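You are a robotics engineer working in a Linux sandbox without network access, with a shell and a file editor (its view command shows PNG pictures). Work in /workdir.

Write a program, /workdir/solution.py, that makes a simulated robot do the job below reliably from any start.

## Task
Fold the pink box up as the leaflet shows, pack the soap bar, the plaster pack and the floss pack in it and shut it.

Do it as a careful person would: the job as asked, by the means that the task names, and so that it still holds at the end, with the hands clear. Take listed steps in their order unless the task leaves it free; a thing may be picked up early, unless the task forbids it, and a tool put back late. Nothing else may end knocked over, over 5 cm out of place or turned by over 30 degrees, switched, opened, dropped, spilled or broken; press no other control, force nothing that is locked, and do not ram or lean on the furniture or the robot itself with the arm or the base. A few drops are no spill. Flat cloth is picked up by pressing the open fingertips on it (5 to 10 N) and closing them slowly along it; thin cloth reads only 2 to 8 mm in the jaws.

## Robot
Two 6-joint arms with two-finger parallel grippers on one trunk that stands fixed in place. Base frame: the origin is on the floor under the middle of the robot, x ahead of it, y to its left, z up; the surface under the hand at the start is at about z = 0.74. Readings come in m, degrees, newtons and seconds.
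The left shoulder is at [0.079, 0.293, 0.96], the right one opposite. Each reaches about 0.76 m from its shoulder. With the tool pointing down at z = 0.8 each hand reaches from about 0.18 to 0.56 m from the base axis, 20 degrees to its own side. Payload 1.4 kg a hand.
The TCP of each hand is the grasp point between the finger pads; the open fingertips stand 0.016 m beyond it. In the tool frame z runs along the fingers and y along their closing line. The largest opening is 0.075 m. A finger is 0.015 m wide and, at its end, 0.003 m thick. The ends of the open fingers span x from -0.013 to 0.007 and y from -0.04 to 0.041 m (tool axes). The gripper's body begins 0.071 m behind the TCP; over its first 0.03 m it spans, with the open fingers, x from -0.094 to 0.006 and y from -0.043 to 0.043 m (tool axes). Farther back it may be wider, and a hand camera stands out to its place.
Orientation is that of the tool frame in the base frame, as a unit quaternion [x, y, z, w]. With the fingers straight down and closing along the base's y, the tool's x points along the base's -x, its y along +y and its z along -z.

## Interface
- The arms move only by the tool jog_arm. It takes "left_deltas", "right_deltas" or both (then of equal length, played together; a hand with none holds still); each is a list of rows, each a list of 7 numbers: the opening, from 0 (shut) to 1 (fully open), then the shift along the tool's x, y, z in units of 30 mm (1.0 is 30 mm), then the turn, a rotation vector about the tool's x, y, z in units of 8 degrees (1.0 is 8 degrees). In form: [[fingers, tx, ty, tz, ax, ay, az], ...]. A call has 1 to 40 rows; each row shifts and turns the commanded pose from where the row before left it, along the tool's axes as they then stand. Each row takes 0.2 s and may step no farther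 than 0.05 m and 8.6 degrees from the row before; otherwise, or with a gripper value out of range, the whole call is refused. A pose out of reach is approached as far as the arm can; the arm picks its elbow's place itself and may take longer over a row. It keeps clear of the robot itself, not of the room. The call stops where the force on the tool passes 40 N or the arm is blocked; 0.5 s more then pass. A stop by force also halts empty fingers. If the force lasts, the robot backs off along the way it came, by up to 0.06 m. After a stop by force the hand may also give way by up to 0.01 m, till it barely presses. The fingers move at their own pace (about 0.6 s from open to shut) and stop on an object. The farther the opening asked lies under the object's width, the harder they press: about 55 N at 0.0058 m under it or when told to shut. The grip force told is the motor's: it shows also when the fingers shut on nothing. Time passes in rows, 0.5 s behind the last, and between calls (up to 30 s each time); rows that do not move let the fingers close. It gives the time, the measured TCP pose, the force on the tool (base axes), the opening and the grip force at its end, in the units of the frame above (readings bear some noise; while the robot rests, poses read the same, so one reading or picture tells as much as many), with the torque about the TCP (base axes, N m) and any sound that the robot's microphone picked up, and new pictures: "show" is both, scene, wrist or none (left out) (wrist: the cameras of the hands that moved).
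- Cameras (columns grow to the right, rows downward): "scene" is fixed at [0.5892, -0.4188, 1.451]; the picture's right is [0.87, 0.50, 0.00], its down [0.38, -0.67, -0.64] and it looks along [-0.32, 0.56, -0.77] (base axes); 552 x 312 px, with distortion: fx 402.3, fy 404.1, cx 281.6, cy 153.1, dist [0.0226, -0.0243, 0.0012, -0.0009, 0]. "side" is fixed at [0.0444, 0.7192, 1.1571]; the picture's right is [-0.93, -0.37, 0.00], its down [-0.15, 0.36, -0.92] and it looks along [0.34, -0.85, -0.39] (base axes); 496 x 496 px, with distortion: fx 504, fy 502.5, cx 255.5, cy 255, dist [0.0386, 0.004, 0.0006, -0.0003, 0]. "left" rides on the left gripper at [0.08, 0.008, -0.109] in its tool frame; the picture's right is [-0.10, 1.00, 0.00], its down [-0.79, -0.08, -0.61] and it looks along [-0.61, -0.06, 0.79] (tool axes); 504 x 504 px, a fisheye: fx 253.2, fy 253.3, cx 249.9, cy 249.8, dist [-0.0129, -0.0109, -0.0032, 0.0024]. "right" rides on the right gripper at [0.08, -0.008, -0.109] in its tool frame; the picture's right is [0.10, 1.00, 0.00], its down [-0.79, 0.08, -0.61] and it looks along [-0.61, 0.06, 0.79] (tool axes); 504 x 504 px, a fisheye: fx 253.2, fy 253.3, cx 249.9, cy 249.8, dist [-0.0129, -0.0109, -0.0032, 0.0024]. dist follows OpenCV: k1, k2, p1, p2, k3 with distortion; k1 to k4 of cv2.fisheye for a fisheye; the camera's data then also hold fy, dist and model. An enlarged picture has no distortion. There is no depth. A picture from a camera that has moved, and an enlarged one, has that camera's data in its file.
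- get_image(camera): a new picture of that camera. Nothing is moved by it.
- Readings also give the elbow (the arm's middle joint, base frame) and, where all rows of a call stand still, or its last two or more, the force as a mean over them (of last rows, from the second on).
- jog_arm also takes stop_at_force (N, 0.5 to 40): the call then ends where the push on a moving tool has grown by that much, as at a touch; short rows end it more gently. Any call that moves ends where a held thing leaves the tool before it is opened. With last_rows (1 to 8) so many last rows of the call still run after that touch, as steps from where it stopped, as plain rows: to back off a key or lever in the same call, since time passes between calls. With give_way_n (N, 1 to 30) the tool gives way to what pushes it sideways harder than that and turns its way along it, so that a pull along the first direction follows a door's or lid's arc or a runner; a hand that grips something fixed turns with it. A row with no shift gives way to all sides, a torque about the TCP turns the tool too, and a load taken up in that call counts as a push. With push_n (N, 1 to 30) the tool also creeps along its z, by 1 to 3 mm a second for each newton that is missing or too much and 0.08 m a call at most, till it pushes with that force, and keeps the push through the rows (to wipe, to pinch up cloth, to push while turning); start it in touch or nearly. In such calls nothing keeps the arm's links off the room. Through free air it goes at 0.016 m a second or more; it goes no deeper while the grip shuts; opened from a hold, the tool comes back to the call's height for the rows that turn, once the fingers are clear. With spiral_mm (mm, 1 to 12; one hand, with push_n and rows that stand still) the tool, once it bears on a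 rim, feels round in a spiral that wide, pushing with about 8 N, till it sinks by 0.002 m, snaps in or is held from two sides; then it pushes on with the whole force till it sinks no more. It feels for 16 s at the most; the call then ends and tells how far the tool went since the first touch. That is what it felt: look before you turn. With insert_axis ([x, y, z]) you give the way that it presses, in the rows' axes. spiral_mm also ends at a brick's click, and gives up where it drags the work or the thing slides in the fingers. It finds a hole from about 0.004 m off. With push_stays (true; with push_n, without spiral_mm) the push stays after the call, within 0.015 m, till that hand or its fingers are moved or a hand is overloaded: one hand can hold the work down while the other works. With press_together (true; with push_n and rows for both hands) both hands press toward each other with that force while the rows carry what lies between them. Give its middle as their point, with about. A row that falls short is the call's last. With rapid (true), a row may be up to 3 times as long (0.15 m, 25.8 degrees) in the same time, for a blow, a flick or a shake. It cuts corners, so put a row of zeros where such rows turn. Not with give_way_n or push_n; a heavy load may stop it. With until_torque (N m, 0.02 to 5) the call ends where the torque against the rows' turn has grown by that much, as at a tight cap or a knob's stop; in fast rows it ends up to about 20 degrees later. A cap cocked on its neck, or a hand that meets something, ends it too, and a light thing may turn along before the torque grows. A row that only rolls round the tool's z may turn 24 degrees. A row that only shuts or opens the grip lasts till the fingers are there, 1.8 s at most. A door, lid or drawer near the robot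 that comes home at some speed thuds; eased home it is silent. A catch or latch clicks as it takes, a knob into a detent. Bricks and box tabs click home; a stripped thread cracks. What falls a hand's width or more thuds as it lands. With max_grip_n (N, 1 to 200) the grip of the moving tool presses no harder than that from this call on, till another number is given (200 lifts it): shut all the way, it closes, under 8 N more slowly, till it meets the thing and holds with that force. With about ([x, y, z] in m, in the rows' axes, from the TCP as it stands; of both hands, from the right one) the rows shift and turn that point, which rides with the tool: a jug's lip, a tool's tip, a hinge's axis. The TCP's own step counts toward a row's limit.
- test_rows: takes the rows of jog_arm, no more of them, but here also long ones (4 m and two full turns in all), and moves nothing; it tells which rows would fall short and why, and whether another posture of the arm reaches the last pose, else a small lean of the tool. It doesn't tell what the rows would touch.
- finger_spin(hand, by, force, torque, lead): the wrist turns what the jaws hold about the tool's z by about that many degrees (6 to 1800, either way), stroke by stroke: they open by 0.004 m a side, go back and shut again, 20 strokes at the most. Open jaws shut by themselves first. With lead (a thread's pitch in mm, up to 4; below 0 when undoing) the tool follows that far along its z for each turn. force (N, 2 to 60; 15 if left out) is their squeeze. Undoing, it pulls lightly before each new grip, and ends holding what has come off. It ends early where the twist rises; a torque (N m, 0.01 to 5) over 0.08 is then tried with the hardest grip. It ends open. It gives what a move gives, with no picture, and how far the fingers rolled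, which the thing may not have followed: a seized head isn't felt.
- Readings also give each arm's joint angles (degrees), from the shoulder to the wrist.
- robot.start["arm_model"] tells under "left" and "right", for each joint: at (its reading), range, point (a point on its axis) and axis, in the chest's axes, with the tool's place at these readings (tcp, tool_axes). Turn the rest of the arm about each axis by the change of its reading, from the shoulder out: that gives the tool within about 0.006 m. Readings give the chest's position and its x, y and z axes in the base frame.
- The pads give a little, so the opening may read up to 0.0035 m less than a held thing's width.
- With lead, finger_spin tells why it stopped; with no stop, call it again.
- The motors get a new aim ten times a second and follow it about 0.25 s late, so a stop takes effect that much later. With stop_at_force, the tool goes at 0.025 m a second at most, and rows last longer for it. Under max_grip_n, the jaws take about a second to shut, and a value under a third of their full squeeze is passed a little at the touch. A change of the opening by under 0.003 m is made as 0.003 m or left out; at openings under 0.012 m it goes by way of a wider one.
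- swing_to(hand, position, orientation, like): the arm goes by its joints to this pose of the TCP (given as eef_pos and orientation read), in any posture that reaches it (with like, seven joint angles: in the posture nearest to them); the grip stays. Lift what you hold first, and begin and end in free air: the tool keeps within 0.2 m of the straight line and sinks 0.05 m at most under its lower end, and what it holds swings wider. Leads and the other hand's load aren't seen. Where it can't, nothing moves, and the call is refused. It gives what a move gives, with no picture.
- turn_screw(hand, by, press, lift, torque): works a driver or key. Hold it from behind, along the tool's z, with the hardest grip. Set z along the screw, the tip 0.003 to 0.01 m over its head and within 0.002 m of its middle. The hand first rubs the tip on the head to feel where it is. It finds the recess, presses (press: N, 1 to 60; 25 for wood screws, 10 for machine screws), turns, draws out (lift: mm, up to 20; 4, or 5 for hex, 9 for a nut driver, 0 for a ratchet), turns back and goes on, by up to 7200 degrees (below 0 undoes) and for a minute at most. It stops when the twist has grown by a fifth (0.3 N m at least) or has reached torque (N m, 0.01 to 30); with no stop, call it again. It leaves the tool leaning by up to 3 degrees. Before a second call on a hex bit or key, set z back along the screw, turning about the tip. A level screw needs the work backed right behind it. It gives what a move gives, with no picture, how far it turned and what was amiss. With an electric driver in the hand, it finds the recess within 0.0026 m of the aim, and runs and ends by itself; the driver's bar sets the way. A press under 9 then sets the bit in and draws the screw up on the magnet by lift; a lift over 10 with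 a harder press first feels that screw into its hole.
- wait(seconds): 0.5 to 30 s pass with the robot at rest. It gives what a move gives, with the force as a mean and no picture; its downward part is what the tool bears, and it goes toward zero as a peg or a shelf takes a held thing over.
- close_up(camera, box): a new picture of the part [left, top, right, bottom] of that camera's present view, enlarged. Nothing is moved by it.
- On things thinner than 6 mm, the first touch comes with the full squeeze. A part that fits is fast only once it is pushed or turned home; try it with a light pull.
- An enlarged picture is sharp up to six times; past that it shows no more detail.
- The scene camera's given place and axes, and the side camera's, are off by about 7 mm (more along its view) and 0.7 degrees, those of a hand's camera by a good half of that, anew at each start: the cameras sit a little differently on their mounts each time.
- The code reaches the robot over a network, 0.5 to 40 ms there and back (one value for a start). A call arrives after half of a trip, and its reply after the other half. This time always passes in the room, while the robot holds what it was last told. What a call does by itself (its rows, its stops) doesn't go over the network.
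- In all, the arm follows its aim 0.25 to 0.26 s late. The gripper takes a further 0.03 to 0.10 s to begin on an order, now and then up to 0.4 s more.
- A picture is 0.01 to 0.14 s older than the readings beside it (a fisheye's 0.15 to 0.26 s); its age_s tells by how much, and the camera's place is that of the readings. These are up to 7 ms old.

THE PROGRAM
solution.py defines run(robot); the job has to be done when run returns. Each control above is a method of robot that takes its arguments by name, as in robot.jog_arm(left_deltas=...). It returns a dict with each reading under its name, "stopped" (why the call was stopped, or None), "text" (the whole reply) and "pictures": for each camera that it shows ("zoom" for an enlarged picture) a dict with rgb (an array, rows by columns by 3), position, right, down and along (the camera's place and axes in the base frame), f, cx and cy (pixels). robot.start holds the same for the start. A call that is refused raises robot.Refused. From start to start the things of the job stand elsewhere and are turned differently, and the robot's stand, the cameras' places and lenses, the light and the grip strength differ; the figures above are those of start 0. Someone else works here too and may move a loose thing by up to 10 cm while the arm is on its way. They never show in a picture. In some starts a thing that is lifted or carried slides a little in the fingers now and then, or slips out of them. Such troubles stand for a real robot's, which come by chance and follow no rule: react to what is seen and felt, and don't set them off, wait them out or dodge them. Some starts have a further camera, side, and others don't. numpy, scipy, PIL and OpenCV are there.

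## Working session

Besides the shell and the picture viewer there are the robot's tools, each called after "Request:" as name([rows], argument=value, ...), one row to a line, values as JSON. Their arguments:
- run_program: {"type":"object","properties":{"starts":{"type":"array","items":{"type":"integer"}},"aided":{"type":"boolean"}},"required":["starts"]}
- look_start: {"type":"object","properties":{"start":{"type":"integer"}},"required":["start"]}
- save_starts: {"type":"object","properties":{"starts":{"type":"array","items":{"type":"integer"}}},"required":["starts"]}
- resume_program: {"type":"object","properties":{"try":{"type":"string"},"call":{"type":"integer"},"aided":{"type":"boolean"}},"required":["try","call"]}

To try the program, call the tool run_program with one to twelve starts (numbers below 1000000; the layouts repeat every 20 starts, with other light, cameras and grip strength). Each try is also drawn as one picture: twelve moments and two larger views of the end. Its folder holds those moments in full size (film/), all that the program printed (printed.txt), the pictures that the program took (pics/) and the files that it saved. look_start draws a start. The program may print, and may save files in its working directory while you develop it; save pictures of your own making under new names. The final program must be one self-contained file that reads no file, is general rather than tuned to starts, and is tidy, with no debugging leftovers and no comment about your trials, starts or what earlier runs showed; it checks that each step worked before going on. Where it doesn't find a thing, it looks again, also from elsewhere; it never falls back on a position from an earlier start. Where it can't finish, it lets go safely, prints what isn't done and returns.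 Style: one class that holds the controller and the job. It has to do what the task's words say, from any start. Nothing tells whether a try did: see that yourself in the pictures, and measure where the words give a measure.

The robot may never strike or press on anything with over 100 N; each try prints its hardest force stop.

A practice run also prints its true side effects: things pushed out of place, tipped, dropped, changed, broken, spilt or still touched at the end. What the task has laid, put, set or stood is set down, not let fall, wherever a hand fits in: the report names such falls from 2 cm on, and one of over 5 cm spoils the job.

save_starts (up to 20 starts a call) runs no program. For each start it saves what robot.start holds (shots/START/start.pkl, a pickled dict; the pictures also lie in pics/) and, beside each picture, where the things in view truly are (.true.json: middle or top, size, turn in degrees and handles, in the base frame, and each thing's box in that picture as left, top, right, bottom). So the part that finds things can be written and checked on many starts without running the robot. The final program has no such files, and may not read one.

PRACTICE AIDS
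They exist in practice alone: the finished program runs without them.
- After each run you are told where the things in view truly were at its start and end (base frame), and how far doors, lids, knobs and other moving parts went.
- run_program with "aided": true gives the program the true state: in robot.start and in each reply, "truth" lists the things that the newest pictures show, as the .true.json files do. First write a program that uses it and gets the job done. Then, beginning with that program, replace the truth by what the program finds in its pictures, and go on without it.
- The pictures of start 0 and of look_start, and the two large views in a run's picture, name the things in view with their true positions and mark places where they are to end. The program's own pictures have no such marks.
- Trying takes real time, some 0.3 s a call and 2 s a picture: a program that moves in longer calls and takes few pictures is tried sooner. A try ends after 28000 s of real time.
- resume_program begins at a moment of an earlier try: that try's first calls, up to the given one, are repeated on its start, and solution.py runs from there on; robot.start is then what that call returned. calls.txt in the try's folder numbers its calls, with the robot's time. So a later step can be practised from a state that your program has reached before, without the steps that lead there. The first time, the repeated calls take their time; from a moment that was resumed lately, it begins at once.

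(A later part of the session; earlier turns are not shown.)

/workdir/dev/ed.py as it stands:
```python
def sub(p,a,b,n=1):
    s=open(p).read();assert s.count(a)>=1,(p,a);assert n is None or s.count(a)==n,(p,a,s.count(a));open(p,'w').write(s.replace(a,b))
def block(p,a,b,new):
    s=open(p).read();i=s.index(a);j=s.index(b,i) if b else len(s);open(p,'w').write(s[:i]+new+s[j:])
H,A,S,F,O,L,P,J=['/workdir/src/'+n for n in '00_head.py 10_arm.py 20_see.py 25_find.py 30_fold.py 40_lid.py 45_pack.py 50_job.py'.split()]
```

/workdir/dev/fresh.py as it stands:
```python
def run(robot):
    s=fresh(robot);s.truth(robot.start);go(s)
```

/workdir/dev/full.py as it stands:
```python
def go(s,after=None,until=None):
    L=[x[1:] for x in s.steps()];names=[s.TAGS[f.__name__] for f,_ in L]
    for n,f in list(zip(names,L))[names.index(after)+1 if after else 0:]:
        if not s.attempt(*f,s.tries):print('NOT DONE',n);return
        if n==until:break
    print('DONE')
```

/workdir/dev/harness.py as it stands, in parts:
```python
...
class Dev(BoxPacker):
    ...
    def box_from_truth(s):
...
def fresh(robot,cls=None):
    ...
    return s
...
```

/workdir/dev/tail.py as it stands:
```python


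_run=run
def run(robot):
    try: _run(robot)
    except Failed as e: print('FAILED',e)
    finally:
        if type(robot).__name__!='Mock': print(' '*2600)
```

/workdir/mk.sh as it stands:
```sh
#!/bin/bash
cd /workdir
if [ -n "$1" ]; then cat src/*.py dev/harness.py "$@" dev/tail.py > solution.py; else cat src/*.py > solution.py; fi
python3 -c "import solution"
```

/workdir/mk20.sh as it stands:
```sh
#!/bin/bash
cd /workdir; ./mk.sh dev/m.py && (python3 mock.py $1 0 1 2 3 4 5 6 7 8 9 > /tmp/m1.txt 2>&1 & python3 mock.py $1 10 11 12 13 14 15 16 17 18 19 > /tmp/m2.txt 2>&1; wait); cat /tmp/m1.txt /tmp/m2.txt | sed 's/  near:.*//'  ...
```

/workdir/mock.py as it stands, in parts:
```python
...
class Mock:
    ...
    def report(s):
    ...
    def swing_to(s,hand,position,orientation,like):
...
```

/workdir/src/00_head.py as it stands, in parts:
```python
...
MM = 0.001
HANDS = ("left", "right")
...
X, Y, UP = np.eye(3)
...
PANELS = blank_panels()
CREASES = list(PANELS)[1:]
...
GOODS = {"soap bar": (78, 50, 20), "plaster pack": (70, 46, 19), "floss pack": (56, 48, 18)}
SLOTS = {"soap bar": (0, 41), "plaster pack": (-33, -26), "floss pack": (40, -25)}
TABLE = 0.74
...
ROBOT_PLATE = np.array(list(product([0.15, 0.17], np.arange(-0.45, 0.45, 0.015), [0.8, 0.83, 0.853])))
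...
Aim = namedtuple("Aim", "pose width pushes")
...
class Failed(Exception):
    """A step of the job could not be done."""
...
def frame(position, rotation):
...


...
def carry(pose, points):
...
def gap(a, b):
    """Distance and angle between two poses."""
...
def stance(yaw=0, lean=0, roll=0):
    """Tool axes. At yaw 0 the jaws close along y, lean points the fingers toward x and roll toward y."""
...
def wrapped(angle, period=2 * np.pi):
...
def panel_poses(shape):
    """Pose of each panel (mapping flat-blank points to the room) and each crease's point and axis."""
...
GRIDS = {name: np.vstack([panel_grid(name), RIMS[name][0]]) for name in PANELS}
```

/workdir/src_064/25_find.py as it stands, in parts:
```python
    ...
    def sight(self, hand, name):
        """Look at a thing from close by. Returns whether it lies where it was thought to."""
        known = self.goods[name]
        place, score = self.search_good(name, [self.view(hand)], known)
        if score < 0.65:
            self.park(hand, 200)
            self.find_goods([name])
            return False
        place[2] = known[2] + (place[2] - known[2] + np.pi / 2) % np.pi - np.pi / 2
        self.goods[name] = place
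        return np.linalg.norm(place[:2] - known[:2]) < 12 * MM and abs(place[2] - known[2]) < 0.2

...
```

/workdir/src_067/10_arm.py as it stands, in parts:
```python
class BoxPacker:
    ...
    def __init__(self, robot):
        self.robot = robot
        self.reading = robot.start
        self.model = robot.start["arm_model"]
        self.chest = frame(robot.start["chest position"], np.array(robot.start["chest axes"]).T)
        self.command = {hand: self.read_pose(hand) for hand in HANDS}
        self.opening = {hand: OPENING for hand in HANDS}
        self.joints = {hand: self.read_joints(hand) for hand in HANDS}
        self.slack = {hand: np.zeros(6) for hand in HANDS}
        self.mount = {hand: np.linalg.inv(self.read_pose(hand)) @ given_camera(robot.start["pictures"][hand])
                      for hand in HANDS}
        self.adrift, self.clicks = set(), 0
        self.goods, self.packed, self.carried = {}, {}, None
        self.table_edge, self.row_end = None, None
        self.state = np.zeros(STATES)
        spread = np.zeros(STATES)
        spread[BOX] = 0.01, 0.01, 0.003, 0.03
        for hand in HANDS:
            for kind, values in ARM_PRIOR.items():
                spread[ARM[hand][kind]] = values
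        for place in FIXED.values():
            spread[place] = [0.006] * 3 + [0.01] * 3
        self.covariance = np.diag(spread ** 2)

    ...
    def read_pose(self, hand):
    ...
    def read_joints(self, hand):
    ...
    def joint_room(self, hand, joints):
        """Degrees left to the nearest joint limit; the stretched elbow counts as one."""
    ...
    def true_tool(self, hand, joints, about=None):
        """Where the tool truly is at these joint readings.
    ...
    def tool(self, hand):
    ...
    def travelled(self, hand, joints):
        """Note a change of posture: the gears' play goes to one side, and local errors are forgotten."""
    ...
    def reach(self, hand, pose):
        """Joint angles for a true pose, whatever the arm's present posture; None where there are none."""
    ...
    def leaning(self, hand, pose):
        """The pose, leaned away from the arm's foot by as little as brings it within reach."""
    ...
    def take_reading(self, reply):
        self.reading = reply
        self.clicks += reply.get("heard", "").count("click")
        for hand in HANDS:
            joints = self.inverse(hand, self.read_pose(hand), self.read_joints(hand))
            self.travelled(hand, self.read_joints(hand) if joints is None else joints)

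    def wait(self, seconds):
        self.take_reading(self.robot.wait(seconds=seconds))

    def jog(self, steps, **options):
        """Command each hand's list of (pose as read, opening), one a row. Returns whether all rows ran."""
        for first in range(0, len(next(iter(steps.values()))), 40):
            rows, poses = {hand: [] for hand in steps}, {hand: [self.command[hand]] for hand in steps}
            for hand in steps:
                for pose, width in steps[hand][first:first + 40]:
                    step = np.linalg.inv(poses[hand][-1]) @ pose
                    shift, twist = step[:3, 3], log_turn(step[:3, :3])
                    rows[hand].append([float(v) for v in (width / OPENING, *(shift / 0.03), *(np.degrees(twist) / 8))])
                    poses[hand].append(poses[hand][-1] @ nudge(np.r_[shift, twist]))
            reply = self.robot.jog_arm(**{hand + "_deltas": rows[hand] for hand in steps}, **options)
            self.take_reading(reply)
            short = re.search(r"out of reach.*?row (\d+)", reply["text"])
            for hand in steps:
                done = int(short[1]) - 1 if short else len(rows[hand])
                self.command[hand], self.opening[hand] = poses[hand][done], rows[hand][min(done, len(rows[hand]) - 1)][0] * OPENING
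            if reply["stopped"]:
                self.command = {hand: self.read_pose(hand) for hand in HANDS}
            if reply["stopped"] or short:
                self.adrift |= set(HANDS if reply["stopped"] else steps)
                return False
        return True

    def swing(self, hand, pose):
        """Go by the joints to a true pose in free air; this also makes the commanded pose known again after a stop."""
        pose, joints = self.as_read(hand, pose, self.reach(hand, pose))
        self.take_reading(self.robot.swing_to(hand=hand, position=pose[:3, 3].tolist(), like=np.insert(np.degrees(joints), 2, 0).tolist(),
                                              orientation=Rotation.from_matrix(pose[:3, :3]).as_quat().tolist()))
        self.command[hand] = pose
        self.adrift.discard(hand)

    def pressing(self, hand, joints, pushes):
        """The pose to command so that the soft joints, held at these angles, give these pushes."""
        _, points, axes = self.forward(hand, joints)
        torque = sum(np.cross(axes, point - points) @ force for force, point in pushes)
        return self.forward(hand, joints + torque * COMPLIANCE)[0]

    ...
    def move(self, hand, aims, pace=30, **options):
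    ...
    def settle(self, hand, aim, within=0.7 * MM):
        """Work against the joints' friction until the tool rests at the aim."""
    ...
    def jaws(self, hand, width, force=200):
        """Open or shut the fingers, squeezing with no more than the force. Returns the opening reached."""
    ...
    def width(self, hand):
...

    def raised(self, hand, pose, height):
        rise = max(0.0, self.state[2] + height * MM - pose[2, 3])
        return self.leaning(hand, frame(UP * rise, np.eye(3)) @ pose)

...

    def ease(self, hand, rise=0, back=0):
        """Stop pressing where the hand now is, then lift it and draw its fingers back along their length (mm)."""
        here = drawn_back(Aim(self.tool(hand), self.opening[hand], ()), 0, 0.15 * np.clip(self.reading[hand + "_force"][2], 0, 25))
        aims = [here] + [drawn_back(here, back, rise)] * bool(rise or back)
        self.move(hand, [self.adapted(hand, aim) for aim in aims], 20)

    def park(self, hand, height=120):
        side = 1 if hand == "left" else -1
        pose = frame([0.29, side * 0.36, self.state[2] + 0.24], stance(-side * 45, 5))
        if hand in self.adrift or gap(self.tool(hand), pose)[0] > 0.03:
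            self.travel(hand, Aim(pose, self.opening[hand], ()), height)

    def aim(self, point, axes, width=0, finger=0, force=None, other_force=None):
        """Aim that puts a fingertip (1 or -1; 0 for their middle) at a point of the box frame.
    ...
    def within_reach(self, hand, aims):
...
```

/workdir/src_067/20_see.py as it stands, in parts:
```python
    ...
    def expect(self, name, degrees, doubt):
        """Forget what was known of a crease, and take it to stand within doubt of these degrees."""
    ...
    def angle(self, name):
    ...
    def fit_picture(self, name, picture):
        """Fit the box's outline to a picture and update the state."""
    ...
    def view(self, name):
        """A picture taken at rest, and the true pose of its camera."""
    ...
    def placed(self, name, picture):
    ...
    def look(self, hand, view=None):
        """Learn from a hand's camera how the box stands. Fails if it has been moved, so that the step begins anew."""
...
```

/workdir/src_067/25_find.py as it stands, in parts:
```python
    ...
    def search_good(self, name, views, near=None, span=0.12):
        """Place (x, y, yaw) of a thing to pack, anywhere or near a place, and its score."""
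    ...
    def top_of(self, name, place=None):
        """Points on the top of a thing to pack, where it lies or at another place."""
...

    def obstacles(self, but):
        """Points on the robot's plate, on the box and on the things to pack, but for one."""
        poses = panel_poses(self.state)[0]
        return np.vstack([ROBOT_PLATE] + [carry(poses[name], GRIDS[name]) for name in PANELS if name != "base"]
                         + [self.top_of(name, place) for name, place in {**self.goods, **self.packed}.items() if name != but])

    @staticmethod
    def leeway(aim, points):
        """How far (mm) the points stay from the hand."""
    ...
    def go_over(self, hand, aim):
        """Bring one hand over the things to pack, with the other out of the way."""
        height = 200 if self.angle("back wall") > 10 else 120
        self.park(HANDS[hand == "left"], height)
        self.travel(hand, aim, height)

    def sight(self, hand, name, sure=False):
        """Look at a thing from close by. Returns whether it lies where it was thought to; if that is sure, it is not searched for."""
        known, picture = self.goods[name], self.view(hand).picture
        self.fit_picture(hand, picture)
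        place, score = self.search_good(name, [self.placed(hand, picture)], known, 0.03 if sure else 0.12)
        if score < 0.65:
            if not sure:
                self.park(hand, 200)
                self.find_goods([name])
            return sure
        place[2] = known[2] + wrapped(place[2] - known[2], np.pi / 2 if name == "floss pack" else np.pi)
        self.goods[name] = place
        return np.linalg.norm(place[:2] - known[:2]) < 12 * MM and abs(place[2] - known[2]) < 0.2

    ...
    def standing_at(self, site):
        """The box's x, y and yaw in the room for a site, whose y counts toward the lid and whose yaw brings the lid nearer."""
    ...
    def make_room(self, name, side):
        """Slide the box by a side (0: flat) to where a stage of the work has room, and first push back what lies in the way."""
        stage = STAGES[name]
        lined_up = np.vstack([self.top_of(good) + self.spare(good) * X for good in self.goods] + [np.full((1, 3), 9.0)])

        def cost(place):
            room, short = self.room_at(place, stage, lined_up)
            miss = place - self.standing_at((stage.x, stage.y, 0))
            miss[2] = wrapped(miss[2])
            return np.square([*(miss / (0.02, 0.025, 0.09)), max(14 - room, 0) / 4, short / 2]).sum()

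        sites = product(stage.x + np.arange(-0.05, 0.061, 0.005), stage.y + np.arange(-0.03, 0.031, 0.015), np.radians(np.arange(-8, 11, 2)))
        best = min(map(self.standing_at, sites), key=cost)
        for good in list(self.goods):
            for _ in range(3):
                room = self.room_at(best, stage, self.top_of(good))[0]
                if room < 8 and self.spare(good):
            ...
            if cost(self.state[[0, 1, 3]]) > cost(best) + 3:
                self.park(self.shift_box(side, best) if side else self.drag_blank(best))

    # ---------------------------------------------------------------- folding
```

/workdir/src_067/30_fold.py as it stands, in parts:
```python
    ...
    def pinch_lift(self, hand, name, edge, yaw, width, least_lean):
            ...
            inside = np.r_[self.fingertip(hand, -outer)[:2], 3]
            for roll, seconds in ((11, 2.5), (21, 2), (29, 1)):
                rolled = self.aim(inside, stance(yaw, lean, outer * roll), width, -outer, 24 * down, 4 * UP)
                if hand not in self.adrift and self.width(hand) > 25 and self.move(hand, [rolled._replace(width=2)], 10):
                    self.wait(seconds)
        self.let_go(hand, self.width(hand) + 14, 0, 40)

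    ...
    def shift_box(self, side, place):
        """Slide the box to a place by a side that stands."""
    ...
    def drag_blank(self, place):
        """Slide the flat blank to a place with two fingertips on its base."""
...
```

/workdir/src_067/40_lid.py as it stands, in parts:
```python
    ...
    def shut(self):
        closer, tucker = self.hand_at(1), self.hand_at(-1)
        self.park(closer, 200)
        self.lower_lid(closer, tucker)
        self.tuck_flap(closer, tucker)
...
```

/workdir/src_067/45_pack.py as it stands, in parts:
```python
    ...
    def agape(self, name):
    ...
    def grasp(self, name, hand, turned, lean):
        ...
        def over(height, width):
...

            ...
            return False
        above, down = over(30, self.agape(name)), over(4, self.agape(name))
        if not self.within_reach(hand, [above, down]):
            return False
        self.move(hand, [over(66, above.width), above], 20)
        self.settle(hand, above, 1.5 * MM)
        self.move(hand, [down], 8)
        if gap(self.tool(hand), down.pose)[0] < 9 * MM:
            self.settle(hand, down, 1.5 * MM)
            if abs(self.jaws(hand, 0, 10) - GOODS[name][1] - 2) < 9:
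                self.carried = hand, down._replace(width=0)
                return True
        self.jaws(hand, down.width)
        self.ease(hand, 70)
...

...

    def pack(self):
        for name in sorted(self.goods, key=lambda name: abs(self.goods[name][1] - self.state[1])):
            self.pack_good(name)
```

```bash
cd /workdir && python3 - <<'E'
exec(open('dev/ed.py').read())
# A: stops in any reply
sub(A,'''            self.travelled(hand, self.read_joints(hand) if joints is None else joints)
''','''            self.travelled(hand, self.read_joints(hand) if joints is None else joints)
        if reply.get("stopped"):
            self.command = {hand: self.read_pose(hand) for hand in HANDS}
            self.adrift |= set(HANDS)
''')
sub(A,'''            self.take_reading(reply)
            short = re.search(r"out of reach.*?row (\\d+)", reply["text"])
''','''            short = re.search(r"out of reach.*?row (\\d+)", reply["text"])
''')
sub(A,'''            if reply["stopped"]:
                self.command = {hand: self.read_pose(hand) for hand in HANDS}
            if reply["stopped"] or short:
                self.adrift |= set(HANDS if reply["stopped"] else steps)
                return False
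''','''            self.take_reading(reply)
            if reply["stopped"] or short:
                self.adrift |= set(steps)
                return False
''')
block(A,'        self.take_reading(self.robot.swing_to(','    def pressing(','''        reply = self.robot.swing_to(hand=hand, position=pose[:3, 3].tolist(), like=np.insert(np.degrees(joints), 2, 0).tolist(),
                                    orientation=Rotation.from_matrix(pose[:3, :3]).as_quat().tolist())
        self.command[hand] = pose
        self.adrift.discard(hand)
        self.take_reading(reply)

''')
block(A,'    def raised(','    def ease(','''    def raised(self, hand, pose, height, out=0.0):
        rise = max(0.0, self.state[2] + height * MM - pose[2, 3])
        return self.leaning(hand, frame([out, 0, rise], np.eye(3)) @ pose)

    def regain(self, hand, height):
        """Lift a hand after a stop, farther out where the robot's body is in the way, and make its command known again."""
        for out in (0, 0.05, 0.1):
            pose = self.raised(hand, self.tool(hand), height, out)
            if self.move(hand, [Aim(pose, self.opening[hand], ())], 45):
                break
        self.swing(hand, pose)

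    def travel(self, hand, aim, height=None):
        """Go up to the height (by default one that clears the box), across by the joints, and down to the aim."""
        height = height or (200 if self.angle("back wall") > 10 else 120)
        if hand in self.adrift:
            self.regain(hand, height)
        start, end = self.raised(hand, self.tool(hand), height), self.raised(hand, aim.pose, height)
        first, last = self.reach(hand, start), self.reach(hand, end)
        count = max(1, int(np.ceil(np.abs(last - first).max() / 0.25)))
        across = [self.true_tool(hand, first + (last - first) * k / count) for k in range(1, count + 1)]
        aims = [Aim(start, self.opening[hand], ())] + [Aim(pose, aim.width, ()) for pose in across] + [aim]
        if not self.move(hand, aims, 45) or gap(self.tool(hand), aim.pose)[0] > 25 * MM:
            self.adrift.add(hand)
            raise Failed(f"the {hand} hand has not got to where it was sent")

''')
sub(A,'def park(self, hand, height=120):','def park(self, hand, height=None):')
sub(F,'''        height = 200 if self.angle("back wall") > 10 else 120
        self.park(HANDS[hand == "left"], height)
        self.travel(hand, aim, height)
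''','''        self.park(HANDS[hand == "left"])
        self.travel(hand, aim)
''')
# C
sub(O,'''            for roll, seconds in ((11, 2.5), (21, 2), (29, 1)):
                rolled = self.aim(inside, stance(yaw, lean, outer * roll), width, -outer, 24 * down, 4 * UP)
                if hand not in self.adrift and self.width(hand) > 25 and self.move(hand, [rolled._replace(width=2)], 10):
''','''            for roll, force, seconds in ((11, 22, 2), (21, 20, 2), (29, 17, 1.5)):
                rolled = self.aim(inside, stance(yaw, lean, outer * roll), width, -outer, force * down, 4 * UP)
                if hand not in self.adrift and self.width(hand) > 25 and self.move(hand, [rolled._replace(width=2)], 5):
''')
# D
sub(F,'''        known, picture = self.goods[name], self.view(hand).picture
        self.fit_picture(hand, picture)
        place, score = self.search_good(name, [self.placed(hand, picture)], known, 0.03 if sure else 0.12)
''','''        known = self.goods[name]
        place, score = self.search_good(name, [self.look(hand)], known, 0.03 if sure else 0.12)
''')
sub(H,'"soap bar": (0, 41)','"soap bar": (0, 38)')
# grasp
sub(P,'''        above, down = over(30, self.agape(name)), over(4, self.agape(name))
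        if not self.within_reach(hand, [above, down]):
            return False
        self.move(hand, [over(66, above.width), above], 20)
        self.settle(hand, above, 1.5 * MM)
        self.move(hand, [down], 8)
        if gap(self.tool(hand), down.pose)[0] < 9 * MM:
            self.settle(hand, down, 1.5 * MM)
            if abs(self.jaws(hand, 0, 10) - GOODS[name][1] - 2) < 9:
                self.carried = hand, down._replace(width=0)
                return True
''','''        high, above, down = (over(height, self.agape(name)) for height in (66, 30, 4))
        if not self.within_reach(hand, [high, above, down]):
            return False
        self.move(hand, [high, above], 20)
        self.settle(hand, above, 1.5 * MM)
        self.move(hand, [down], 8)
        self.settle(hand, down, 1.5 * MM)
        if gap(self.tool(hand), down.pose)[0] < 8 * MM and abs(self.jaws(hand, 0, 10) - GOODS[name][1] - 2) < 9:
            self.carried = hand, down._replace(width=0)
            return True
''')
# E
sub(F,'''                self.park(self.shift_box(side, best) if side else self.drag_blank(best))
''','''                self.park(self.shift_box(side, best) if side else self.drag_blank(best))
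        self.site = self.state[[0, 1, 3]]

    def keep_site(self):
        """Slide the box back if it has been moved off the place where it is packed and shut."""
        miss = self.state[[0, 1, 3]] - self.site
        if np.linalg.norm(miss[:2]) > 20 * MM or abs(wrapped(miss[2])) > np.radians(8):
            self.make_room("packing", 1)
''')
sub(H,'self.table_edge, self.row_end = None, None','self.table_edge, self.row_end, self.site = None, None, None')
sub(P,'''    def pack(self):
''','''    def pack(self):
        self.keep_site()
''')
sub(L,'''        self.park(closer, 200)
        self.lower_lid''','''        self.keep_site()
        self.park(closer)
        self.lower_lid''')
E
grep -n "park(.*200\|travel(.*200" src/*.py; grep -n "def shift_box" -A22 src/30_fold.py
```

```text
src/25_find.py:49:            self.travel(hand, Aim(pose, OPENING, ()), 200)
src/25_find.py:61:            self.park(hand, 200)
src/25_find.py:68:        self.travel(hand, Aim(pose, OPENING, ()), 200)
src/25_find.py:77:                self.park(hand, 200)
src/25_find.py:147:                self.park(hand, 200)
src/40_lid.py:119:        self.park(closer, 200)
src/50_job.py:17:            self.park(hand, 200)
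179:    def shift_box(self, side, place):
180-        """Slide the box to a place by a side that stands."""
181-        def room(choice):
182-            hand, (point, axes) = self.hand_at(choice[1]), self.side_grip(side, choice[1], 10, choice[0], 29)
183-            path = self.sliding(place, self.aim(point - 45 * axes[:, 2], axes))[::3]
184-            return min(20, *(self.joint_room(hand, self.reach(hand, aim.pose)) for aim in path))
185-
186-        lean, end = max(product((10, 20, 30), (-1, 1)), key=room)
187-        hand, (point, axes) = self.hand_at(end), self.side_grip(side, end, 10, lean, 29)
188-        self.park(self.hand_at(-end))
189-        self.grip_wall(hand, point, axes)
190-        self.move(hand, self.sliding(place, self.aim(point + 2 * UP, axes)), 12)
191-        self.state[[0, 1, 3]] = place
192-        self.move(hand, [self.aim(point, axes)])
193-        self.unsettle(4, 2)
194-        self.let_go(hand)
195-        self.look(hand)
196-        return hand
197-
198-    def drag_blank(self, place):
199-        """Slide the flat blank to a place with two fingertips on its base."""
200-        hand, point, axes = self.hands_for(self.state)[0], np.array([0, 0, 3]), stance(0, 24)
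201-        pull = 4 * box_frame(self.state)[:3, :3].T @ unit([*(place[:2] - self.state[:2]), 0])Traceback (most recent call last):
  File "<stdin>", line 114, in <module>
  File "<string>", line 2, in sub
AssertionError: ('/workdir/src/00_head.py', 'self.table_edge, self.row_end = None, None')
```

```bash
cd /workdir && python3 - <<'E'
exec(open('dev/ed.py').read())
sub(A,'self.table_edge, self.row_end = None, None','self.table_edge, self.row_end, self.site = None, None, None')
sub(P,'''    def pack(self):
''','''    def pack(self):
        self.keep_site()
''')
sub(L,'''        self.park(closer, 200)
        self.lower_lid''','''        self.keep_site()
        self.park(closer)
        self.lower_lid''')
sub(O,'''            return min(20, *(self.joint_room(hand, self.reach(hand, aim.pose)) for aim in path))
''','''            return min(20, self.leeway(self.aim(point, axes, 36), lid), *(self.joint_room(hand, self.reach(hand, aim.pose)) for aim in path))

        lid = self.points_on(("lid", "far wing", "near wing", "flap"))''')
sub(F,'''    def obstacles(self, but):
        """Points on the robot's plate, on the box and on the things to pack, but for one."""
        poses = panel_poses(self.state)[0]
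        return np.vstack([ROBOT_PLATE] + [carry(poses[name], GRIDS[name]) for name in PANELS if name != "base"]
                         + [self.top_of(name, place) for name, place in {**self.goods, **self.packed}.items() if name != but])
''','''    def points_on(self, panels):
        poses = panel_poses(self.state)[0]
        return np.vstack([carry(poses[name], GRIDS[name]) for name in panels])

    def obstacles(self, but):
        """Points on the robot's plate, on the box and on the things to pack, but for one."""
        tops = [self.top_of(name, place) for name, place in {**self.goods, **self.packed}.items() if name != but]
        return np.vstack([ROBOT_PLATE, self.points_on(CREASES), *tops])
''')
E
sed -n '/def shift_box/,/return hand/p' src/30_fold.py
cat > dev/m2.py <<'E'
def run(robot):
    s=fresh(robot);s.box_from_truth();T=robot.T
    s.goods={};s.table_edge=0.15;s.row_end=.6
    for k,v in {'far side':89,'near side':89,'far front ear':90,'near front ear':90,'far back ear':92,'near back ear':92,'front wall':90,'wall top':81,'inner wall':98,'back wall':41,'far wing':92,'near wing':92,'flap':60}.items():s.expect(k,v,1)
    for h in HANDS:s.park(h,200)
    wd=s.width;s.width=lambda h:max(wd(h),1)
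    s.site=s.standing_at((.36,-.04,0))
    for dx,dy,a in((-.1,0,0),(.1,0,0),(0,.1,0),(0,-.1,0),(-.07,-.07,-21),(-.07,.07,21),(.07,.07,-21),(.07,-.07,21),(-.11,-.09,0)):
        s.state[[0,1,3]]=s.site+[dx,dy,np.radians(a)];g=s.grip_wall
        s.grip_wall=lambda h,p,ax,*k:(print(dx,dy,a,h,p.round(),ax[:,2].round(2)),g(h,p,ax,*k))
        try:s.keep_site()
        except Failed as e:print('FAILED',e)
        del s.grip_wall;robot.report();robot.worst={}
E
./mk.sh dev/m2.py && python3 mock.py 14 2>&1 | cut -c1-150
```

```text
    def shift_box(self, side, place):
        """Slide the box to a place by a side that stands."""
        def room(choice):
            hand, (point, axes) = self.hand_at(choice[1]), self.side_grip(side, choice[1], 10, choice[0], 29)
            path = self.sliding(place, self.aim(point - 45 * axes[:, 2], axes))[::3]
            return min(20, self.leeway(self.aim(point, axes, 36), lid), *(self.joint_room(hand, self.reach(hand, aim.pose)) for aim in path))

        lid = self.points_on(("lid", "far wing", "near wing", "flap"))
        lean, end = max(product((10, 20, 30), (-1, 1)), key=room)
        hand, (point, axes) = self.hand_at(end), self.side_grip(side, end, 10, lean, 29)
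        self.park(self.hand_at(-end))
        self.grip_wall(hand, point, axes)
        self.move(hand, self.sliding(place, self.aim(point + 2 * UP, axes)), 12)
        self.state[[0, 1, 3]] = place
        self.move(hand, [self.aim(point, axes)])
        self.unsettle(4, 2)
        self.let_go(hand)
        self.look(hand)
        return hand
start 14
   shift to [360. -40.   0.]
-0.1 0 0 right [ 87. -10.  29.] [ 0.   0.2 -1. ]
   shift to [360. -40.   0.]
0.1 0 0 right [ 87. -10.  29.] [ 0.   0.5 -0.9]
   shift to [360. -40.   0.]
0 0.1 0 right [ 87. -10.  29.] [ 0.   0.3 -0.9]
   shift to [360. -40.   0.]
0 -0.1 0 right [ 87. -10.  29.] [ 0.   0.2 -1. ]
  near: t=58 make_room: far wing / rightbody -4
   shift to [360. -40.   0.]
-0.07 -0.07 -21 right [ 87. -10.  29.] [ 0.   0.2 -1. ]
  near: t=72 make_room: far wing / rightbody -11
   shift to [360. -40.   0.]
-0.07 0.07 21 right [ 87. -10.  29.] [ 0.   0.2 -1. ]
   shift to [360. -40.   0.]
0.07 0.07 -21 right [ 87. -10.  29.] [ 0.   0.3 -0.9]
   shift to [360. -40.   0.]
0.07 -0.07 21 right [ 87. -10.  29.] [ 0.   0.2 -1. ]
   shift to [360. -40.   0.]
-0.11 -0.09 0 right [ 87. -10.  29.] [ 0.   0.2 -1. ]
  mock time 139
```

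```bash
cd /workdir && ./mk20.sh - 2>&1 | cut -c1-200 | grep -c 'mock time'; grep -c 'FAILED\|Error\|MOCK' /tmp/m1.txt /tmp/m2.txt; ./mk.sh dev/full.py dev/fresh.py; rm -rf src_068; cp -r src src_068
```

```text
3
/tmp/m1.txt:0
/tmp/m2.txt:0
```

```bash
cd /workdir && grep -c 'mock time' /tmp/m1.txt /tmp/m2.txt
```

```text
/tmp/m1.txt:10
/tmp/m2.txt:10
```

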